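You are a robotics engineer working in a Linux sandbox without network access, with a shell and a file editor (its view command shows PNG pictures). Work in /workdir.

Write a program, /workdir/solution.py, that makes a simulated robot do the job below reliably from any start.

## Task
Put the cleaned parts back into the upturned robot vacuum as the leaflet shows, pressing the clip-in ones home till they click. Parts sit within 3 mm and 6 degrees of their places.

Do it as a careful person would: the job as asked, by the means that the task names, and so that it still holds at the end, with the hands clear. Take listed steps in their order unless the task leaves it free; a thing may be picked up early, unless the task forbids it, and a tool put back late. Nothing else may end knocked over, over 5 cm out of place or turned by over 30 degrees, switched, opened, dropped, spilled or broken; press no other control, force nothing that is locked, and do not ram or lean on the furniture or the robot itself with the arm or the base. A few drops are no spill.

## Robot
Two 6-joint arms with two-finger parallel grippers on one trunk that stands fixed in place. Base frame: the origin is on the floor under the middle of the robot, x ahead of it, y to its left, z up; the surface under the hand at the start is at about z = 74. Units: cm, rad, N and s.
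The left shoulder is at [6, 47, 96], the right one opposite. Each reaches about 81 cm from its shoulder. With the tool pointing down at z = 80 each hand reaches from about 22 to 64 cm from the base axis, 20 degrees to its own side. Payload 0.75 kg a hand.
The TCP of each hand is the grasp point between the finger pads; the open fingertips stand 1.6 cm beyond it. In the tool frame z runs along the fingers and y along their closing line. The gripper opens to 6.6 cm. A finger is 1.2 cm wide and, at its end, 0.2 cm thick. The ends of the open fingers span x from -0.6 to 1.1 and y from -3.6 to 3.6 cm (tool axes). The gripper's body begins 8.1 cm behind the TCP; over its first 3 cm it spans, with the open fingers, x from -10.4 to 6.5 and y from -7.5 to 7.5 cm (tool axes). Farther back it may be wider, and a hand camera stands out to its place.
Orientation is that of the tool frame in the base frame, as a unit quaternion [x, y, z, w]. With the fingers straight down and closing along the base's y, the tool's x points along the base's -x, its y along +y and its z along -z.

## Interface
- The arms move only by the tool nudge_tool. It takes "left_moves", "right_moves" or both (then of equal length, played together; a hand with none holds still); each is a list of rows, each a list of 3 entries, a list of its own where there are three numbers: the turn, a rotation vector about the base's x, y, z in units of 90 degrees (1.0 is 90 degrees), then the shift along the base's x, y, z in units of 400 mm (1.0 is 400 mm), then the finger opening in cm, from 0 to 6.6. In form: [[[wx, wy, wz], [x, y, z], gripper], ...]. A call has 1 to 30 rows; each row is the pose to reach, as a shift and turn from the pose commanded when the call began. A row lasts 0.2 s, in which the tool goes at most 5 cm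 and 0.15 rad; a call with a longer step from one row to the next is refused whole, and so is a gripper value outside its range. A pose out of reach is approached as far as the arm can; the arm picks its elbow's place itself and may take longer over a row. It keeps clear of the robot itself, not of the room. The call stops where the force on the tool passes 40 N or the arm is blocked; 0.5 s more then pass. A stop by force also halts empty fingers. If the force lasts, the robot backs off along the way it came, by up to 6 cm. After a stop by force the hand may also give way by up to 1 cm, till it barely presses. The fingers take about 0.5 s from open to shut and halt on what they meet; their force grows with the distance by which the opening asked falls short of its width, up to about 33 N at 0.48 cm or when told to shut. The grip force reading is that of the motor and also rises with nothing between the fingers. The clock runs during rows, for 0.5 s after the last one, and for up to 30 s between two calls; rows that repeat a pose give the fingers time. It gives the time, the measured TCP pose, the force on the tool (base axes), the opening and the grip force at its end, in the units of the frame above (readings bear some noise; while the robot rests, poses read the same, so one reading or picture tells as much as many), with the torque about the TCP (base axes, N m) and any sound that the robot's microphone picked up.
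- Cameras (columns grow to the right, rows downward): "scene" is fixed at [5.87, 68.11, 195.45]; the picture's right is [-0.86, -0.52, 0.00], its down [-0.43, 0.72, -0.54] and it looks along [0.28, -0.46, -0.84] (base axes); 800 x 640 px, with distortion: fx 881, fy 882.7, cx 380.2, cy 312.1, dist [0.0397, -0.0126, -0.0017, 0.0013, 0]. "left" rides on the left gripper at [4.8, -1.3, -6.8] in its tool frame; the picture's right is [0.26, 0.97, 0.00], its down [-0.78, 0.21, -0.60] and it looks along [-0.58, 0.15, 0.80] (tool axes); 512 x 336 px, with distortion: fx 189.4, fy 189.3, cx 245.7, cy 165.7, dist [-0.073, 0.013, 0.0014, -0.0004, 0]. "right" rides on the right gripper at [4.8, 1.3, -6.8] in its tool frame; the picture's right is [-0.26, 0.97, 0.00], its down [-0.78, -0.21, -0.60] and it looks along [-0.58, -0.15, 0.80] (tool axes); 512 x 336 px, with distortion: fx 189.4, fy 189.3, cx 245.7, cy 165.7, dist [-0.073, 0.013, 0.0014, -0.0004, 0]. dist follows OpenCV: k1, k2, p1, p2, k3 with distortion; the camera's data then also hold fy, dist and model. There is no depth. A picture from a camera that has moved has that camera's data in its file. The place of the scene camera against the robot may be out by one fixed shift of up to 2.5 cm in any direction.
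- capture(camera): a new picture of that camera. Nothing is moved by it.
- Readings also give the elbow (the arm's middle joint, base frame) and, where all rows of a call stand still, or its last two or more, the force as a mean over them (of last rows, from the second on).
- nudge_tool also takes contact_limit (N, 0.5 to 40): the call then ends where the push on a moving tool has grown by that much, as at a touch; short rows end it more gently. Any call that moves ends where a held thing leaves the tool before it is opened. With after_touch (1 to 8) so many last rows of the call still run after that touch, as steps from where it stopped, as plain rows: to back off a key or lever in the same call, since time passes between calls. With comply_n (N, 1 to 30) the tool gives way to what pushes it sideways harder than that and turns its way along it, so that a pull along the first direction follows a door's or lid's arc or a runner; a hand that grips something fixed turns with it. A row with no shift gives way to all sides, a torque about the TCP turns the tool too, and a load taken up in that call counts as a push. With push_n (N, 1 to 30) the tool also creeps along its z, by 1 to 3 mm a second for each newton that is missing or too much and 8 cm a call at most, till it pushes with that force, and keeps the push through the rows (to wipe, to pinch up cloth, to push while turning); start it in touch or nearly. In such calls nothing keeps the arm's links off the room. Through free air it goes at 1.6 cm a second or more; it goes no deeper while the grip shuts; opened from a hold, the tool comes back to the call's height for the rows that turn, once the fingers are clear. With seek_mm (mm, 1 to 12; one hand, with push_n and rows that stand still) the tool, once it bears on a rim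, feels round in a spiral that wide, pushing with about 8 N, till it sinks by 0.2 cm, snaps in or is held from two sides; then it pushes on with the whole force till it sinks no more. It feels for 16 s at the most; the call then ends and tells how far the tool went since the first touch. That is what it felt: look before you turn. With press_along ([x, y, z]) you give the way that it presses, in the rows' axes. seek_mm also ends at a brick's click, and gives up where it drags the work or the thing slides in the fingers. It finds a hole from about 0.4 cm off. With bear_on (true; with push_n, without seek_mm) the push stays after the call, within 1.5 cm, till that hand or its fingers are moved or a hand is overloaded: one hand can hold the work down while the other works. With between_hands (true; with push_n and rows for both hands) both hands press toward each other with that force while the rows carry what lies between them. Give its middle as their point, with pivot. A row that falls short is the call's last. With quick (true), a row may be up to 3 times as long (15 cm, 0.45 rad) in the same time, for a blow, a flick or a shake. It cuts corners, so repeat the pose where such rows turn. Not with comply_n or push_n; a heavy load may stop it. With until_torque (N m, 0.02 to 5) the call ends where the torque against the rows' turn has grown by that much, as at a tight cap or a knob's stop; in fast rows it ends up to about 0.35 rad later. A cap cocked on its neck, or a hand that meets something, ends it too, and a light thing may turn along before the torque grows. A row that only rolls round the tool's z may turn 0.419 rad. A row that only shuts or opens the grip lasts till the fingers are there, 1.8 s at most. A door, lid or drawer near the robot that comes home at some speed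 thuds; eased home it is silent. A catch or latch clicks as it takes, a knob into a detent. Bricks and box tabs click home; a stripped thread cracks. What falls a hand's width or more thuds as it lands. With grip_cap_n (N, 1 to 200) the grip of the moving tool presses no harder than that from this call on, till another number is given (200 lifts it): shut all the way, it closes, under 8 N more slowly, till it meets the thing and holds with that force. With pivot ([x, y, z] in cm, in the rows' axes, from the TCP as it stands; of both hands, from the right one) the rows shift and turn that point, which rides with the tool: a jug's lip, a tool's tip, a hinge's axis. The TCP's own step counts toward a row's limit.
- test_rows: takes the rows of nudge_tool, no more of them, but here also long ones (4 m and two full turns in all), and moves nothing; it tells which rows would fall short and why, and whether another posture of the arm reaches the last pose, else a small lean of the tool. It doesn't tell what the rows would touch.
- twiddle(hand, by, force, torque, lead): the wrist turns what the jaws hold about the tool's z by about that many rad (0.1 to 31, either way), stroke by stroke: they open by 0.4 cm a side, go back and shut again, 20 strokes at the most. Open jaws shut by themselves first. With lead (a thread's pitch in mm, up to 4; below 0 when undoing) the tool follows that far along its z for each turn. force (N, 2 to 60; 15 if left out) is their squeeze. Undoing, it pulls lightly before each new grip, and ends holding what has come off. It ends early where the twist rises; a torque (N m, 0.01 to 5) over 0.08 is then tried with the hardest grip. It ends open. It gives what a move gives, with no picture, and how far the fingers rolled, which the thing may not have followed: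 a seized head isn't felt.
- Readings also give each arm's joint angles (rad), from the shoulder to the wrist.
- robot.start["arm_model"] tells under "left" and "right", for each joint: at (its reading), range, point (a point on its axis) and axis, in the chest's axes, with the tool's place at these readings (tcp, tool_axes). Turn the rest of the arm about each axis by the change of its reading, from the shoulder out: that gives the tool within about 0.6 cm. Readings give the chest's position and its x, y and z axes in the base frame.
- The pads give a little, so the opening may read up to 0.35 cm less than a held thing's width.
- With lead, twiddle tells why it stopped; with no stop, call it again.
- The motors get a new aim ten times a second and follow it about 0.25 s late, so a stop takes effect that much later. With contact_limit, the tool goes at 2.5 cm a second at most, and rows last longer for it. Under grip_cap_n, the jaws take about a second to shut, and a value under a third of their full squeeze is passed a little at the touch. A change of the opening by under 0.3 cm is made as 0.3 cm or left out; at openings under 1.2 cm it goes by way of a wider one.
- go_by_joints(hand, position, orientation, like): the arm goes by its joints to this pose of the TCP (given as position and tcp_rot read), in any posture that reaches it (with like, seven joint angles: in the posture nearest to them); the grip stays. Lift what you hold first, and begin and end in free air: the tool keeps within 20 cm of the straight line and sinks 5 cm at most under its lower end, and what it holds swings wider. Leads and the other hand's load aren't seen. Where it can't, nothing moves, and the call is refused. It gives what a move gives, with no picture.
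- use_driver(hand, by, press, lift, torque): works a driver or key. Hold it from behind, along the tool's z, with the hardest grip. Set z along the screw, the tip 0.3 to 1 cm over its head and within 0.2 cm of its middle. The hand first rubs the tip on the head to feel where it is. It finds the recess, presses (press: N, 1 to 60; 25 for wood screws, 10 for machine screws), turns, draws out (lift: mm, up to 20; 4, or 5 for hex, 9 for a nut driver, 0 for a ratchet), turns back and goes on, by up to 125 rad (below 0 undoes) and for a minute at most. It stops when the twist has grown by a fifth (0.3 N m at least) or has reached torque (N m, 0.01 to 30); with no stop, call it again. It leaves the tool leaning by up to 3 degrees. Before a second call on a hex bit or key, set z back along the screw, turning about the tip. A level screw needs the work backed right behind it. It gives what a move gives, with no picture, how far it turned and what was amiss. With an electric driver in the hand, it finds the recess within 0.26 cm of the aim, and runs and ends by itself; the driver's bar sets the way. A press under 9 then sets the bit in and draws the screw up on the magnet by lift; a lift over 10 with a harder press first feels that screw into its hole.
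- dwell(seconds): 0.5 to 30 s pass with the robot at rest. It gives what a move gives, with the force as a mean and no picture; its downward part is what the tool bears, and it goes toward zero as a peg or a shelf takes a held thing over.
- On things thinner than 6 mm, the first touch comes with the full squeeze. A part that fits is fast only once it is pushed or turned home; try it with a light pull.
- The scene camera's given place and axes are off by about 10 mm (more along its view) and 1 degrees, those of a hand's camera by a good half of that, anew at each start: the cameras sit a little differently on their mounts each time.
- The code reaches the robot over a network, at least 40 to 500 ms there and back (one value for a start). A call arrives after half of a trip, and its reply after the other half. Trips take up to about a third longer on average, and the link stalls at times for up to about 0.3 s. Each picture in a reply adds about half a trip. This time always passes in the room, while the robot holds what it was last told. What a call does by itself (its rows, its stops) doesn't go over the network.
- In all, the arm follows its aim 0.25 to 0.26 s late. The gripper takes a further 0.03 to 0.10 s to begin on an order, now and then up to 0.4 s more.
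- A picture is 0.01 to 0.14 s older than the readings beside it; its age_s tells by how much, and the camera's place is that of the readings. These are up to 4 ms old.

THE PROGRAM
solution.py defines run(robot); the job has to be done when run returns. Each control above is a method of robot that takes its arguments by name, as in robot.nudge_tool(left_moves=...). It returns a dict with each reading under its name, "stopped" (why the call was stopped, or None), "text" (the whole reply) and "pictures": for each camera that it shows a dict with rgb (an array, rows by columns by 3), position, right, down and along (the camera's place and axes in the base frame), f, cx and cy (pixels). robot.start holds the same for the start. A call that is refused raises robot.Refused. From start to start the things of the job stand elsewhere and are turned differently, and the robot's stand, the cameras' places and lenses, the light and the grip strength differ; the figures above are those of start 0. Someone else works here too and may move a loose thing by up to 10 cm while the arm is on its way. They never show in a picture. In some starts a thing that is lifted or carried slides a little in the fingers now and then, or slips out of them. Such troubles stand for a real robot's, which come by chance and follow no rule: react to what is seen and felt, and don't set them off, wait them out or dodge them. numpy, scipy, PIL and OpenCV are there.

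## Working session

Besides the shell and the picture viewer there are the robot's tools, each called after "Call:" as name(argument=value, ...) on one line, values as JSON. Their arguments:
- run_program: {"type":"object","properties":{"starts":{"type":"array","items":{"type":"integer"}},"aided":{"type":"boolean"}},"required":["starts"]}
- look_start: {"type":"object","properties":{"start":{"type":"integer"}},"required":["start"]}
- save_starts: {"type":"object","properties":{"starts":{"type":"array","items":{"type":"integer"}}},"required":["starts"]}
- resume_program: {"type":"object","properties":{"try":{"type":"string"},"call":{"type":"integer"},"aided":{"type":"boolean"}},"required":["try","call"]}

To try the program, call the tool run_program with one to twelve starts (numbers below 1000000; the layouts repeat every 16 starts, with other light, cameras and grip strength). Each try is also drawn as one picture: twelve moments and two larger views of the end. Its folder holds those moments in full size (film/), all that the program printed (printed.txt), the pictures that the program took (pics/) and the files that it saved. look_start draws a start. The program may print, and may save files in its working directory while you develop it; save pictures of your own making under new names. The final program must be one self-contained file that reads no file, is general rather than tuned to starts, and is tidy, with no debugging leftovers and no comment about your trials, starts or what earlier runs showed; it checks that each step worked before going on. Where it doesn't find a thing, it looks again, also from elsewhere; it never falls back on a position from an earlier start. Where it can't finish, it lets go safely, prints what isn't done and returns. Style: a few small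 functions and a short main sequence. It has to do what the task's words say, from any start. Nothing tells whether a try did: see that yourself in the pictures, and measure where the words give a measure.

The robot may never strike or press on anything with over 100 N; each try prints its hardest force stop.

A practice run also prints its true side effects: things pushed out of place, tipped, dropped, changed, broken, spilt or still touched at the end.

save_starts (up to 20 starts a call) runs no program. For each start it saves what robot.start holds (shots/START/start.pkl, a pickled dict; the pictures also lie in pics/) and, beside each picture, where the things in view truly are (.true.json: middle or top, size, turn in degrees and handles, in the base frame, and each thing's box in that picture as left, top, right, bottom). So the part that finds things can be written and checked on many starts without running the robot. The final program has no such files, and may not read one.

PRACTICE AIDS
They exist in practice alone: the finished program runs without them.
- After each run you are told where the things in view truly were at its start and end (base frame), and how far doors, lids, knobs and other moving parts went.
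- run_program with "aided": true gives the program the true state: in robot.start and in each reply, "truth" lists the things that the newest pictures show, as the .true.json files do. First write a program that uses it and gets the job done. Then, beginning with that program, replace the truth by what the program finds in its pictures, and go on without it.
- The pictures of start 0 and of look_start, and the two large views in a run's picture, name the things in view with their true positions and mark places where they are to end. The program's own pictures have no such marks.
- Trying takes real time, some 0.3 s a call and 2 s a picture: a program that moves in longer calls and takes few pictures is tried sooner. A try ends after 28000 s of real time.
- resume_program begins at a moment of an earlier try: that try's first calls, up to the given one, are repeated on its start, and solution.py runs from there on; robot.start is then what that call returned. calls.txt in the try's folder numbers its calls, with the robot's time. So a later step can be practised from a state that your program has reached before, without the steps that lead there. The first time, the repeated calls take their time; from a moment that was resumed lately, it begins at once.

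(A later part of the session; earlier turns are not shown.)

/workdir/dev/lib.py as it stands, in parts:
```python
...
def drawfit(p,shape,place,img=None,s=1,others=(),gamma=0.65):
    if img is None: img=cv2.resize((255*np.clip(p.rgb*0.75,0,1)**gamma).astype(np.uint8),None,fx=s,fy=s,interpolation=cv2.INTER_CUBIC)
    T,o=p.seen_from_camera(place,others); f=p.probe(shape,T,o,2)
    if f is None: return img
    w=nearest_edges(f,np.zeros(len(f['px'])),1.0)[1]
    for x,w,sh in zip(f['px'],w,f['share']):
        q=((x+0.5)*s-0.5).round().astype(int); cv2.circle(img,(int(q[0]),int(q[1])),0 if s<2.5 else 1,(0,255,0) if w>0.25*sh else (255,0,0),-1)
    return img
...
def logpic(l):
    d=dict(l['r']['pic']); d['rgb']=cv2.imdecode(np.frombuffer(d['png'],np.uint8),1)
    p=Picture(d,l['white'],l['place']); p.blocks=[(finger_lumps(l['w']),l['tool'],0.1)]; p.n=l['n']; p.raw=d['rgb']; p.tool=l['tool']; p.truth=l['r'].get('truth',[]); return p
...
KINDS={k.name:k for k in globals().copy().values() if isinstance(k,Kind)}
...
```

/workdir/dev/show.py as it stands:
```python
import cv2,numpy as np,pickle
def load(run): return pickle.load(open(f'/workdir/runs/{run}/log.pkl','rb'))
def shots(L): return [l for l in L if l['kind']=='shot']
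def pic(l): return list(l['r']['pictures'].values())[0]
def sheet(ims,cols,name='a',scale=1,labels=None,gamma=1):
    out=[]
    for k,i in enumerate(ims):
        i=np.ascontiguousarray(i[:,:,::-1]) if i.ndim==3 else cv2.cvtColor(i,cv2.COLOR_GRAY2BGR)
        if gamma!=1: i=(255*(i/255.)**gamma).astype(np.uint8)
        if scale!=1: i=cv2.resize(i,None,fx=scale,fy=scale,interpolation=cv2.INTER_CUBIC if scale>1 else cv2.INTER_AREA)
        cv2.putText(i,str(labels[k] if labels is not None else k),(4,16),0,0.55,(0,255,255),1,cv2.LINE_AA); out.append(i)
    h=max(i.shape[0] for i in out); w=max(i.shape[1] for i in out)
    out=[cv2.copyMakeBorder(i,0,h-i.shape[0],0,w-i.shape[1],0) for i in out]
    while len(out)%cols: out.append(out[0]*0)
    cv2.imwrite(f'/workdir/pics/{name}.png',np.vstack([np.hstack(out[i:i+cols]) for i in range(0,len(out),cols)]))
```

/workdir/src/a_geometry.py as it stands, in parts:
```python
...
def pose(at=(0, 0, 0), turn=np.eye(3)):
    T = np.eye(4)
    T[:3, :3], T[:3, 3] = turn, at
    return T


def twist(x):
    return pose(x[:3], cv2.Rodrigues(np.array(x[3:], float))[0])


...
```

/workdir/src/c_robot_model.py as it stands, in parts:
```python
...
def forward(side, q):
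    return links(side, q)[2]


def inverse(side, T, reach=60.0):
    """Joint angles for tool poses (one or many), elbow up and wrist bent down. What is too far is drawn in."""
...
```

Call:
run_program(starts=[1,3], aided=true)

```text
start 1: the program ran to its end; ended at 404 s after 237 calls; force stops 0; side effects: none; picture: runs/013_start1/film.png
truly, at the start (base frame, cm): robot vacuum middle [46.2, -8.4, 77.9], turned -89.0 degrees; battery pack middle [41.3, 14.5, 75.0], turned -124.0 degrees; brush roller middle [28.1, -36.5, 75.4], turned 105.0 degrees; brush roller middle [34.8, -33.7, 75.4], turned -86.0 degrees; foam filter middle [35.3, -52.6, 74.6], turned 18.0 degrees; pleated filter middle [47.0, -52.6, 74.7], turned -41.0 degrees; battery cover middle [32.7, 38.8, 74.5], turned 10.0 degrees; drive wheel unit middle [42.0, 25.1, 75.6], turned -141.0 degrees; drive wheel unit middle [47.6, 38.8, 75.6], turned -31.0 degrees; swivel caster middle [32.8, 27.9, 75.7], turned -37.0 degrees; side brush middle [56.2, 17.3, 74.8], turned 81.0 degrees; side brush middle [56.1, 36.4, 74.8], turned 50.0 degrees; roller guard middle [43.9, -35.9, 75.2], turned -101.0 degrees; dust cassette middle [62.6, -32.1, 76.0], turned -157.0 degrees; cassette lid middle [57.5, -51.2, 74.5], turned 109.0 degrees; leaflet middle [74.0, 22.0, 87.3], turned -90.0 degrees
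truly, at the end (base frame, cm): robot vacuum middle [46.2, -8.4, 77.9], turned -89.0 degrees; brush roller middle [28.1, -36.5, 75.4], turned 105.0 degrees; brush roller middle [34.8, -33.7, 75.4], turned -86.0 degrees; foam filter middle [35.3, -52.6, 74.6], turned 18.0 degrees; pleated filter middle [47.0, -52.6, 74.7], turned -41.0 degrees; battery cover middle [39.2, -8.5, 81.0], turned 91.0 degrees; drive wheel unit middle [42.0, 25.1, 75.6], turned -141.0 degrees; drive wheel unit middle [47.6, 38.8, 75.6], turned -31.0 degrees; swivel caster middle [32.8, 27.9, 75.7], turned -37.0 degrees; side brush middle [56.2, 17.3, 74.8], turned 81.0 degrees; side brush middle [56.1, 36.4, 74.8], turned 50.0 degrees; roller guard middle [43.9, -35.9, 75.2], turned -101.0 degrees; dust cassette middle [62.6, -32.1, 76.0], turned -157.0 degrees; cassette lid middle [57.5, -51.2, 74.5], turned 109.0 degrees
e -0.07 off [ 0.01 -0.02] rot [-0.2 1.2 0.2] F [-3.5 0.7 1.9]
[186] check n1 q1.15 w4.89 held [0.08 0.03 -0.11] [0.4 -1.1 0.2]
[189] check n0 q0.99 w4.89 held [0.07 0.03 -0.12] [0.3 -1.1 0.1]
[189] find_deck_again n0 q0.79 a184 d [0.05 0.09 0.1 ] | rel [-0.2 -0.11 1.95] [-0.7 2.3 -0.2] TRUE deck xy [-0.1 -7.1] foot 1.2 yaw -180 tilt 3
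[191] check n0 q0.96 w4.89 held [-0.04 -0.04 -0.21] [-0.4 1.7 -1.1]
[191] find_deck_again n0 q0.78 a164 d [ 0.03 -0.01 -0.01] | rel [-0.37 0.35 0.69] [-1.6 -2.0 1.2] TRUE deck xy [-0.3 -6.7] foot 0.0 yaw -180 tilt 1
[208] approach n17 [ 0.05 -0.06 -0.08] rot [ 0.8 1.1 -0.3]
[212] lower n4 above 0.38 off [0.03 0.02] rot [ 0.3 0.9 -0.3] F [ 3.6 -4.3 1.5]
[213] check n0 q1.00 w4.89 held [-0.03 -0.03 -0.18] [-0.3 1.4 -0.8]
[213] find_deck_again n0 q0.80 a162 d [ 0.02 -0.01 0.02] | rel [-0.03 0.04 0.67] [-0.7 0.6 -0.5] TRUE deck xy [ 0.1 -7. ] foot -0.1 yaw 179 tilt 3
[215] check n0 q1.09 w4.89 held [0.05 0.01 -0.14] [-0.1 -0.5 -0.1]
[215] find_deck_again n0 q0.78 a161 d [-0.01 -0.01 0. ] | rel [-0.49 -0.01 0.4] [0.4 3.2 -0.5] TRUE deck xy [-0.4 -7.1] foot -0.5 yaw -180 tilt 4
[228] approach n13 [ 0.02 -0.02 -0.01] rot [ 0.1 0.4 -0.6]
[231] lower n3 above 0.00 off [-0.01 0. ] rot [ 0. 0.4 -0.3] F [ 4.8 -4.1 1.2]
[232] check n0 q1.04 w4.89 held [0.02 -0.01 -0.17] [-0.2 0.2 -0.4]
[232] find_deck_again n0 q0.78 a154 d [-0.01 -0.01 -0.01] | rel [0.0 0.02 0.39] [-0.6 -0.8 -0.2] TRUE deck xy [ 0.1 -7. ] foot -0.2 yaw -180 tilt 1
[237] STOP None [('left hand out of reach, approached as far as the arm can', 'row 6 (row 6: the arm is stretched; short by 0.2 cm and 0.105 rad)')]
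Traceback (most recent call last):
  File "solution.py", line 1578, in run
    do_step(bench,step)
    ~~~~~~~^^^^^^^^^^^^
  File "solution.py", line 1478, in do_step
    if lies_in_bay(bench, step, part, side):
       ~~~~~~~~~~~^^^^^^^^^^^^^^^^^^^^^^^^^
  File "solution.py", line 1533, in g
    n=NCALL[0]; r=f(*a,**k); msg=after(r,*a,**k)
                  ~^^^^^^^^
  File "solution.py", line 1430, in lies_in_bay
    picture, = photograph(bench, side, [apply(bench.seat(step), step.rim * Z)], 17)
               ~~~~~~~~~~^^^^^^^^^^^^^^^^^^^^^^^^^^^^^^^^^^^^^^^^^^^^^^^^^^^^^^^^^^
  File "solution.py", line 1188, in photograph
    arm.travel(choices[0])
    ~~~~~~~~~~^^^^^^^^^^^^
  File "solution.py", line 931, in travel
    raise Trouble(f"the {self.side} arm was stopped on its way")
<run_path>.Trouble: the left arm was stopped on its way
[237] END cpu 14.571310764

start 3: the program ran to its end; ended at 853 s after 611 calls; force stops 0; side effects: none; picture: runs/013_start3/film.png
truly, at the start (base frame, cm): robot vacuum middle [40.8, -12.5, 77.9], turned -90.0 degrees; battery pack middle [29.5, 9.7, 75.0], turned -57.0 degrees; brush roller middle [23.2, -37.3, 75.4], turned 95.0 degrees; brush roller middle [29.6, -42.2, 75.4], turned -91.0 degrees; foam filter middle [23.6, -49.1, 74.6], turned 78.0 degrees; pleated filter middle [26.7, -60.6, 74.7], turned -123.0 degrees; battery cover middle [39.5, 38.1, 74.5], turned 119.0 degrees; drive wheel unit middle [40.3, 13.3, 75.6], turned 126.0 degrees; drive wheel unit middle [26.3, 22.4, 75.6], turned -131.0 degrees; swivel caster middle [22.0, 7.4, 75.7], turned -42.0 degrees; side brush middle [51.4, 9.1, 74.8], turned -61.0 degrees; side brush middle [53.4, 26.9, 74.8], turned 80.0 degrees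; roller guard middle [42.7, -43.7, 75.2], turned -98.0 degrees; dust cassette middle [57.3, -43.4, 76.0], turned 150.0 degrees; cassette lid middle [46.4, -60.3, 74.5], turned -31.0 degrees; leaflet middle [69.8, 17.1, 87.3], turned -89.0 degrees
truly, at the end (base frame, cm): robot vacuum middle [41.9, -10.3, 77.9], turned -90.0 degrees; brush roller middle [23.2, -37.3, 75.4], turned 95.0 degrees; brush roller middle [44.1, -10.3, 80.2], turned 90.0 degrees; foam filter middle [23.6, -49.1, 74.6], turned 78.0 degrees; pleated filter middle [26.7, -60.6, 74.7], turned -123.0 degrees; battery cover middle [34.9, -10.3, 80.9], turned -91.0 degrees; drive wheel unit middle [40.3, 13.3, 75.6], turned 126.0 degrees; drive wheel unit middle [26.3, 22.4, 75.6], turned -131.0 degrees; side brush middle [51.4, 9.1, 74.8], turned -61.0 degrees; roller guard middle [42.7, -43.7, 75.2], turned -98.0 degrees; dust cassette middle [57.3, -43.4, 76.0], turned 150.0 degrees; cassette lid middle [46.4, -60.3, 74.5], turned -31.0 degrees; leaflet middle [69.8, 17.1, 87.3], turned -89.0 degrees
ld [-0.03 0.35 -0.95] [1.3 15.7 0.5]
[516] find_deck_again n0 q0.69 a198 d [-0.02 0.01 -0.01] | rel [0.67 -0.07 2.54] [1.9 -2.6 -0.9] TRUE deck xy [-0.2 2.3] foot -0.5 yaw -180 tilt 11
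[523] approach n7 [ 0. -0.05 0.14] rot [-0.1 0.1 0. ]
[525] lower n2 above 0.73 off [0.06 0.01] rot [ 0.1 0.1 -0. ] F [-3. -0.5 6.2]
[526] check n0 q0.67 w2.54 held [0.24 0.37 -0.61] [1.7 11.9 0.6]
[526] find_deck_again n0 q0.71 a196 d [-0.17 -0.06 0. ] | rel [0.08 -0.05 2.48] [0.2 4.0 -0.6] TRUE deck xy [-0.6 2.2] foot -0.4 yaw -179 tilt 10
[528] check n0 q0.60 w2.54 held [-0.17 0.48 -1.16] [-0.5 10.2 -1.2]
[528] find_deck_again n0 q0.76 a207 d [ 0.01 -0. -0.01] | rel [-0.37 -0.43 3.9] [-1.0 1.8 3.3] TRUE deck xy [-0.9 2.2] foot 0.1 yaw -178 tilt 10
[591] approach n63 [-0.06 0.07 0.1 ] rot [ 0.4 0.1 -0.1]
[593] lower n2 above 0.64 off [-0.05 0.08] rot [ 0.6 0.2 -0. ] F [-4.8 -2. 9.3]
[594] check n0 q0.77 w2.54 held [-0.22 0.21 -0.49] [4.6 7.7 -0.5]
[594] find_deck_again n0 q0.68 a201 d [0.28 0.36 0.01] | rel [-0.74 0.15 2.16] [4.4 3.1 -2.4] TRUE deck xy [-0.8 2.2] foot -0.9 yaw 178 tilt 11
[596] check n0 q0.92 w2.54 held [-0.28 0.18 -0.17] [9.0 6.0 -2.0]
[596] find_deck_again n0 q0.75 a223 d [-0.01 -0.03 0.01] | rel [0.02 0.69 2.27] [5.1 1.4 -0.1] TRUE deck xy [0.1 2.6] foot -0.2 yaw -180 tilt 6
[602] approach n6 [-0.01 -0.01 0.07] rot [-0.5 1. -0.2]
[605] lower n3 above -0.06 off [-0.04 -0.01] rot [-0.7 1.2 -0.2] F [-3.5 -2.5 0.8]
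[606] check n0 q0.88 w2.54 held [-0.26 0.22 -0.22] [9.6 6.0 -2.0]
[606] find_deck_again n0 q0.78 a211 d [ 0.01 0. -0.02] | rel [-0.06 0.01 1.94] [-0.7 -0.6 -0.5] TRUE deck xy [-0.1 2.1] foot -0.4 yaw -180 tilt 1
[611] find_deck_again n0 q0.77 a336 d [-0.01 0.17 -0.02]
[611] lies_in_bay n2 False [-0.46 0.09 2.1] [21.3 -0.9 -0.1] TRUE deck xy [0. 2.2] foot -2.2 yaw -180 tilt 0 vac [41.9, -10.3] -90.0
Traceback (most recent call last):
  File "solution.py", line 1578, in run
    do_step(bench,step)
    ~~~~~~~^^^^^^^^^^^^
  File "solution.py", line 1470, in do_step
    side, grasp, place, turn = choose_route(bench, step, part, shunned)
                               ~~~~~~~~~~~~^^^^^^^^^^^^^^^^^^^^^^^^^^^^
  File "solution.py", line 1533, in g
    n=NCALL[0]; r=f(*a,**k); msg=after(r,*a,**k)
                  ~^^^^^^^^
  File "solution.py", line 1422, in choose_route
    raise Trouble(f"no way was found to bring the {step.kind.name} to its place")
<run_path>.Trouble: no way was found to bring the green roller to its place
[611] END cpu 21.174034468
```

```bash
cd /workdir; cat > dev/pr.sh <<'E'
#!/bin/bash
# pr.sh RUN [from [to]] : compact printed.txt
awk -v a=${2:-0} -v b=${3:-999999} '{n=substr($1,2)+0; if ($1 !~ /^\[/ || (n>=a && n<=b)) print}' /workdir/runs/$1/printed.txt | grep -v "lean n1 -\|^  \|^Traceback" | sed 's/find_deck_again n0/deck/; s/TRUE deck xy/T/; s/check n[01]/chk/' | cut -c1-150
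E
chmod +x dev/pr.sh; dev/pr.sh 013_start3 97 515
```

```text
[98] choose_route n0 battery pack right w3.8 tilt -15/-15 turn 180 from [30. 9.] to [ 34. -13.]
[109] approach n6 [-0.04 0.02 0.08] rot [-0.2 -0.2 -0.6]
[114] lower n5 above -0.09 off [ 0.13 -0.09] rot [-0.7 0.2 -0.5] F [-5.6 -9.8 1.3]
[117] chk q1.05 w3.74 held [-0.15 0.0 -0.09] [-0.0 -0.4 -0.8]
[120] chk q1.02 w3.74 held [-0.13 0.01 -0.15] [-0.7 0.0 -0.3]
[120] deck q0.76 a306 d [0. 0. 0.] | rel [-0.08 -0.15 6.46] [-0.2 -0.6 -0.9] T [ 0. -7.2] foot 3.6 yaw 0 tilt 0
[122] chk q1.00 w3.74 held [-0.1 0.0 -0.17] [-1.2 0.0 -0.4]
[122] deck q0.77 a236 d [-0.01 -0.03 -0.02] | rel [0.06 -0.03 3.64] [-0.6 0.0 0.3] T [ 0.1 -7. ] foot 0.8 yaw 1 tilt 0
[128] approach n6 [-0. -0.04 0.03] rot [-0.5 0.3 0. ]
[132] lower n4 above -0.02 off [ 0.02 -0.06] rot [-0.2 0.1 0.1] F [-0.9 -1. 1.9]
[133] chk q1.02 w3.74 held [-0.14 -0.01 -0.14] [-1.1 0.0 -0.5]
[133] deck q0.75 a202 d [ 0.02 -0. 0.03] | rel [0.01 0.03 2.12] [-0.0 -0.3 0.2] T [ 0.1 -7. ] foot -0.7 yaw 1 tilt 1
[138] deck q0.80 a473 d [ 0.01 0.05 -0.01]
[138] lies_in_bay n2 True [0.13 -0.26 -0.36] [-1.1 -1.5 0.3] T [ 0.1 -6.9] foot -2.8 yaw 0 tilt 0 vac [40.8, -12.5] -90.0
[145] approach n6 [-0.02 -0.11 0.04] rot [-0.3 0.4 -0.4]
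[148] lower n3 above 1.28 off [-0.02 -0.08] rot [-0.2 0.3 -0.3] F [-1.7 -4.4 10.7]
[157] lean n1 28.0 tip [ 34.62 -12.4 80.36] F [-1.1 -2. 8.4]
[158] press n20 NO CLICK
[160] deck q0.81 a495 d [ 0. -0.03 -0.02]
[160] lies_in_bay n2 True [0.24 -0.25 -0.38] [-2.7 -3.4 0.5] T [ 0. -6.9] foot -2.8 yaw 0 tilt 0 vac [40.7, -12.5] -90.0
[163] choose_route n0 battery cover left w5.0 tilt 30/30 turn 0 from [40. 38.] to [ 34. -13.]
[172] approach n7 [-0.06 0.01 0.09] rot [-0.2 -0.7 0.2]
[175] lower n3 above -0.07 off [-0.07 0.04] rot [-0.2 -0.9 0.1] F [ 1.4 -0.9 2.1]
[178] chk q1.16 w4.88 held [-0.02 0.03 -0.14] [0.8 0.6 0.7]
[181] chk q0.99 w4.88 held [-0.03 0.03 -0.14] [0.8 0.6 0.7]
[181] deck q0.81 a174 d [ 0.03 -0.04 0.05] | rel [-0.27 0.2 2.21] [-2.1 3.0 -0.4] T [-0.1 -6.8] foot 1.3 yaw 0 tilt 4
[183] chk q0.90 w4.88 held [-0.15 -0.09 -0.23] [-0.8 4.0 -1.8]
[183] deck q0.78 a134 d [ 0.01 -0.02 -0.03] | rel [-0.24 0.18 0.88] [-2.9 -2.8 1.5] T [-0.1 -6.9] foot 0.2 yaw 0 tilt 1
[190] approach n7 [-0.02 -0.02 0.11] rot [-0.6 -0.2 0.4]
[195] lower n5 above 0.29 off [0.14 0. ] rot [-1.1 -0.3 0. ] F [-1.7 0.7 3.3]
[196] chk q1.00 w4.88 held [-0.21 -0.05 -0.19] [-0.4 6.0 -0.7]
[196] deck q0.80 a128 d [0.01 0.02 0.03] | rel [0.02 0.1 0.5] [1.2 -3.2 -0.8] T [ 0.2 -7. ] foot -0.3 yaw -1 tilt 3
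[198] chk q1.03 w4.88 held [-0.18 -0.02 -0.16] [0.0 5.1 -0.1]
[198] deck q0.81 a149 d [-0.01 -0. -0.03] | rel [-0.52 0.02 0.43] [0.2 2.2 -0.3] T [-0.4 -7. ] foot -0.5 yaw 0 tilt 4
[211] approach n13 [-0.02 0.05 -0.19] rot [-0. -0.1 -0.3]
[215] lower n4 above 0.05 off [0.04 0.02] rot [-0.5 -0.2 -0.5] F [ 1.2 -3. 5.3]
[216] chk q1.01 w4.88 held [-0.25 -0.05 -0.18] [-0.3 7.8 -0.6]
[216] deck q0.79 a131 d [-0. 0. 0.01] | rel [0.01 0.06 0.42] [-0.3 -3.1 -0.2] T [ 0.1 -7. ] foot -0.3 yaw -1 tilt 1
[218] chk q0.92 w4.88 held [-0.29 -0.08 -0.21] [-0.8 8.8 -1.4]
[218] deck q0.81 a164 d [ 0.02 -0.01 0.03] | rel [-0.11 -0.07 1.15] [-0.8 -0.4 0.2] T [ 0. -7.1] foot 0.2 yaw -1 tilt 3
[226] approach n8 [ 0.01 0.04 -0.25] rot [-0.2 0.2 0.5]
[229] lower n3 above 0.04 off [0.01 0.02] rot [-0.4 0.2 0.6] F [ 0.9 -1.3 5. ]
[230] chk q1.06 w4.88 held [-0.22 -0.01 -0.14] [0.1 6.9 0.2]
[230] deck q0.81 a145 d [-0.03 -0. -0.02] | rel [-0.0 0.03 0.33] [1.4 1.5 -0.5] T [ 0.1 -7. ] foot -0.5 yaw 0 tilt 3
[236] deck q0.82 a468 d [-0.01 0.03 -0.03]
[236] lies_in_bay n3 True [-0.03 -0.0 0.1] [-0.0 -0.1 -0.9] T [ 0. -7.] foot -0.5 yaw 0 tilt 0 vac [40.7, -12.5] -90.0
[247] approach n7 [ 0.02 -0.03 0.01] rot [-0.3 0.1 -0.4]
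[251] lower n4 above 0.88 off [0.07 0.01] rot [-0. -0.1 -0.5] F [-1.2 -0.2 7.7]
[255] HEARD snap F [ 1.8  2.5 17.4]
[256] lean n1 14.0 tip [ 34.41 -12.48 81.53] F [0.9 1.2 5.2]
[257] press n21 clicked
[259] deck q0.84 a439 d [-0.03 0.01 0. ]
[259] lies_in_bay n2 True [0.02 -0.0 -0.0] [0.2 -0.4 -0.8] T [ 0.1 -7. ] foot -0.6 yaw 0 tilt 0 vac [40.7, -12.5] -90.0
[261] choose_route n0 green roller right w2.6 tilt -15/-15 turn 0 from [ 30. -42.] to [ 43. -13.]
[270] approach n6 [-0.05 -0. 0.05] rot [-0.3 0. -0.3]
[278] lower n8 above -0.01 off [-0.03 -0.01] rot [-0.2 0.1 -0.2] F [0.2 0.1 2.5]
[281] chk q1.08 w2.54 held [-0.0 -0.0 0.09] [0.4 -0.1 -0.4]
[285] chk q0.90 w2.54 held [0.01 0.02 0.04] [0.6 0.0 -0.3]
[285] deck q0.79 a251 d [ 0. -0.04 0.01] | rel [0.23 -0.29 3.6] [-1.8 -2.1 0.1] T [0.2 1.9] foot 1.1 yaw -179 tilt 3
[287] chk q0.88 w2.54 held [0.17 0.1 -0.01] [4.0 5.1 1.0]
[287] deck q0.76 a233 d [ 0.01 -0.02 -0.01] | rel [0.57 0.13 2.56] [2.8 -5.1 -2.2] T [0.1 2.1] foot 0.6 yaw -180 tilt 1
[294] approach n7 [0.01 0. 0.09] rot [ 0.2 -0.6 -0.5]
[298] lower n4 above 0.02 off [0.01 0.02] rot [-0.1 -0.1 -0.6] F [-1.2 -0.9 1.3]
[299] chk q0.99 w2.54 held [0.16 0.22 -0.34] [3.0 1.6 0.1]
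[299] deck q0.76 a203 d [ 0. 0.02 -0.02] | rel [-0.06 -0.22 2.05] [-0.7 3.5 0.5] T [-0.3 2. ] foot -1.1 yaw -178 tilt 6
[301] chk q0.92 w2.54 held [0.41 0.38 -0.93] [1.8 3.6 0.8]
[301] deck q0.77 a220 d [ 0.02 -0. 0.03] | rel [0.65 -0.03 3.26] [-1.7 -2.1 -0.3] T [-0.2 2.3] foot 0.1 yaw -179 tilt 4
[344] approach n43 [ 0.03 0.04 -0.08] rot [-1.5 1.4 -0. ]
[346] lower n2 above 0.49 off [0.04 0.06] rot [-1.1 0.9 -0.2] F [3.3 4.5 3.5]
[347] chk q0.80 w2.57 held [-0.12 0.28 -0.78] [0.5 16.5 3.8]
[347] deck q0.74 a219 d [-0.98 0.09 -0.03] | rel [1.03 0.07 1.78] [-2.7 -14.1 -1.0] T [0.2 2.3] foot -1.5 yaw -178 tilt 6
[349] chk q0.76 w2.57 held [-0.07 0.32 -0.91] [-0.8 15.6 3.5]
[349] deck q0.70 a206 d [0.02 0. 0.01] | rel [0.81 -0.09 3.0] [-1.8 0.2 0.3] T [0.2 2.3] foot -0.3 yaw -178 tilt 7
[426] approach n77 [0.04 0.13 0.28] rot [ 1.3 -0.2 1.8]
[428] lower n2 above 0.83 off [0.06 0.12] rot [ 1.7 -0.6 1.8] F [ 0.2 2.4 14.1]
[429] chk q0.72 w2.54 held [-0.07 0.37 -1.1] [-4.1 17.5 3.5]
[429] deck q0.68 a202 d [-0.71 0.22 -0. ] | rel [0.77 -0.38 2.83] [-2.3 -0.4 2.7] T [-0.1 2.1] foot -0.4 yaw -176 tilt 10
[431] chk q0.70 w2.54 held [-0.14 0.43 -1.12] [-3.6 17.2 2.8]
[431] deck q0.67 a195 d [-0.02 0.02 -0. ] | rel [0.72 -0.32 2.73] [0.5 -0.5 1.3] T [-0.1 2.2] foot -0.5 yaw -177 tilt 13
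[511] approach n80 [ 0.07 -0.04 -0.07] rot [-1.7 1.4 -3.1]
[513] lower n2 above 0.47 off [ 0.05 -0.04] rot [-1.8 1.5 -3. ] F [ 0.5 -4.8 3.4]
[514] chk q0.72 w2.54 held [-0.32 0.3 -0.81] [-1.3 13.6 0.2]
[514] deck q0.65 a195 d [-0.66 0.43 0.02] | rel [0.28 -0.26 2.45] [1.8 1.6 -1.7] T [-0.1 2.2] foot -0.8 yaw 178 tilt 14
<run_path>.Trouble: no way was found to bring the green roller to its place
```

```bash
cd /workdir/dev; cat > q.py <<'E'
from lib import *
L=load('013_start3'); ims=[];lab=[]
for l in L:
    if l['n'] in (281,285,287,299,181,183):
        p=logpic(l); nm,T=l['fits'][0]; img=drawfit(p,KINDS[nm].shape,T,s=2.6); ims.append(img[:640,300:1000]); lab.append(l['n'])
sheet(ims,3,labels=lab)
E
python3 q.py
```

```text
(no output)
```

View /workdir/pics/a.png

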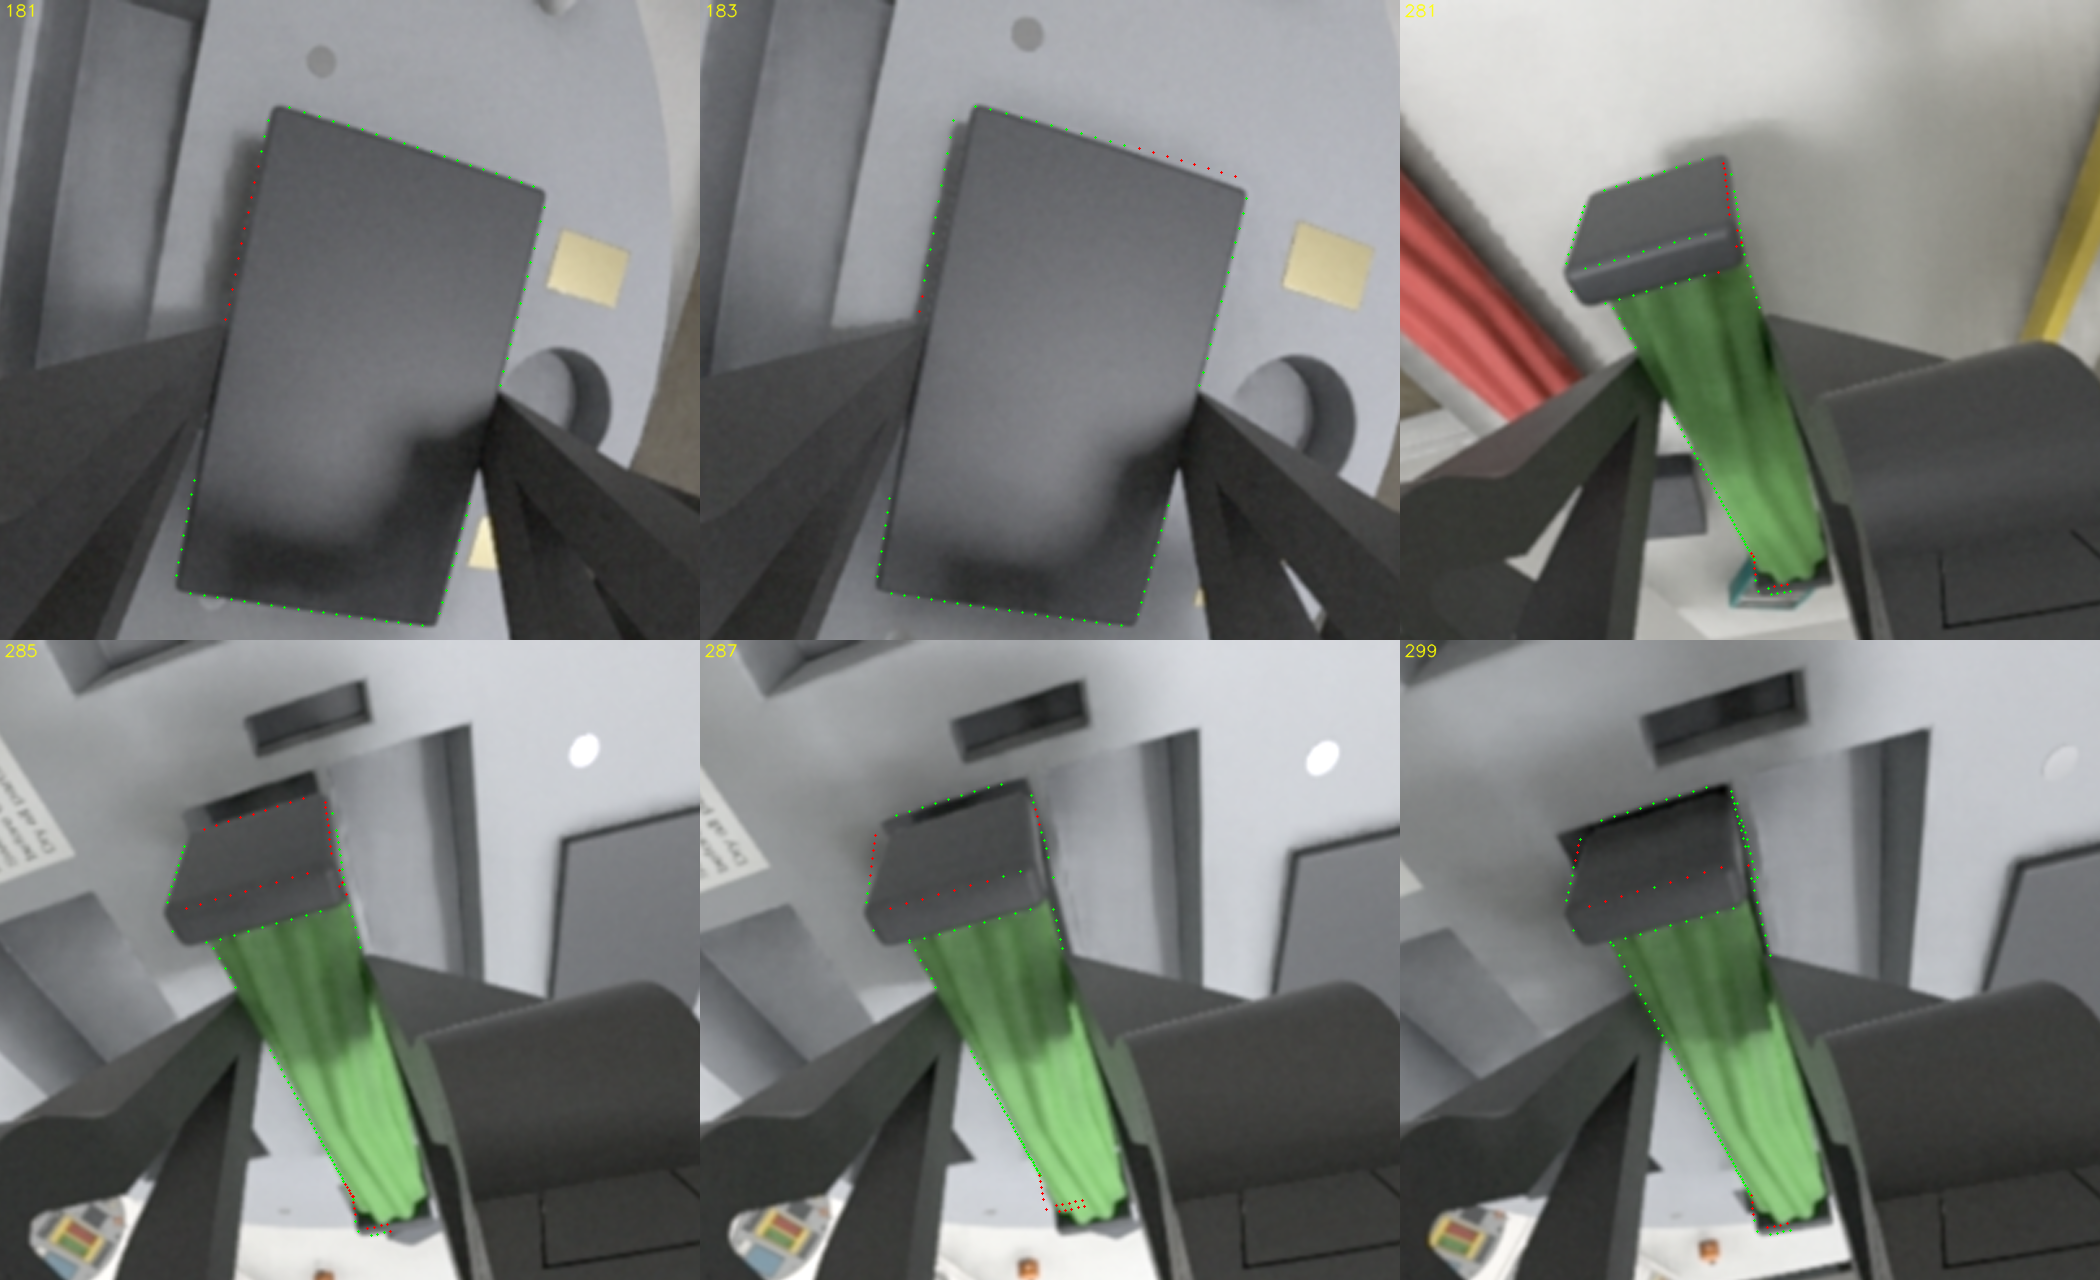

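```bash
cd /workdir/dev; cat > q.py <<'E'
from lib import *
L=load('013_start1'); by={l['n']:l for l in L}
l0=by[235]; B=forward('left',l0['q']+l0['slack']); print(l0['q'],l0['r']['left_joint angles'])
for n in (236,237):
    for k,mv in enumerate(by[n]['args']['left_moves']):
        T=pose(B[:3,3]+np.array(mv[1])*40,twist(np.r_[0,0,0,np.array(mv[0])*np.pi/2])[:3,:3]@B[:3,:3])
        if k%2: print(n,k+1,inverse('left',T,61),T[:3,3])
    B=T; r=by[n]['r']; print(r['left_joint angles'],r['left_position'],[(k,v) for k,v in r.items() if 'reach' in k])
E
python3 q.py
```

```text
[0.943 0.912 0.84  0.297 1.059 2.402] [0.944, 0.911, 0.0, 0.841, 0.297, 1.059, 2.403]
236 2 [0.947 0.889 0.809 0.289 1.095 2.419] [39.108 -7.668 88.419]
236 4 [0.947 0.879 0.781 0.284 1.132 2.431] [39.095 -7.648 89.846]
236 6 [0.956 0.902 0.759 0.259 1.156 2.22 ] [38.81  -7.582 88.886]
236 8 [0.963 0.906 0.738 0.235 1.181 2.019] [38.705 -7.562 89.184]
236 10 [0.97  0.91  0.717 0.211 1.204 1.816] [38.61  -7.537 89.422]
236 12 [0.977 0.915 0.698 0.188 1.224 1.613] [38.523 -7.506 89.587]
236 14 [0.985 0.92  0.681 0.165 1.243 1.409] [38.444 -7.47  89.675]
236 16 [0.992 0.926 0.667 0.141 1.258 1.204] [38.373 -7.43  89.683]
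236 18 [0.999 0.931 0.654 0.118 1.272 1.   ] [38.309 -7.385 89.668]
236 20 [1.006 0.936 0.643 0.095 1.285 0.795] [38.252 -7.336 89.609]
[0.988, 1.03, 0.0, 0.422, 0.134, 1.449, 0.792] [38.63, -7.32, 90.65] []
237 2 [1.014 0.941 0.635 0.072 1.294 0.591] [38.201 -7.284 89.479]
237 4 [1.021 0.946 0.626 0.048 1.304 0.387] [38.156 -7.227 89.388]
237 6 [1.028 0.951 0.611 0.025 1.321 0.183] [38.115 -7.167 89.524]
237 8 [ 1.035  0.956  0.596  0.001  1.339 -0.02 ] [38.079 -7.103 89.67 ]
[1.011, 1.119, 0.0, 0.243, 0.068, 1.578, 0.284] [38.36, -7.04, 90.52] [('left hand out of reach, approached as far as the arm can', 'row 6 (row 6: the arm is stretched; short by 0.2 cm and 0.105 rad)')]
```

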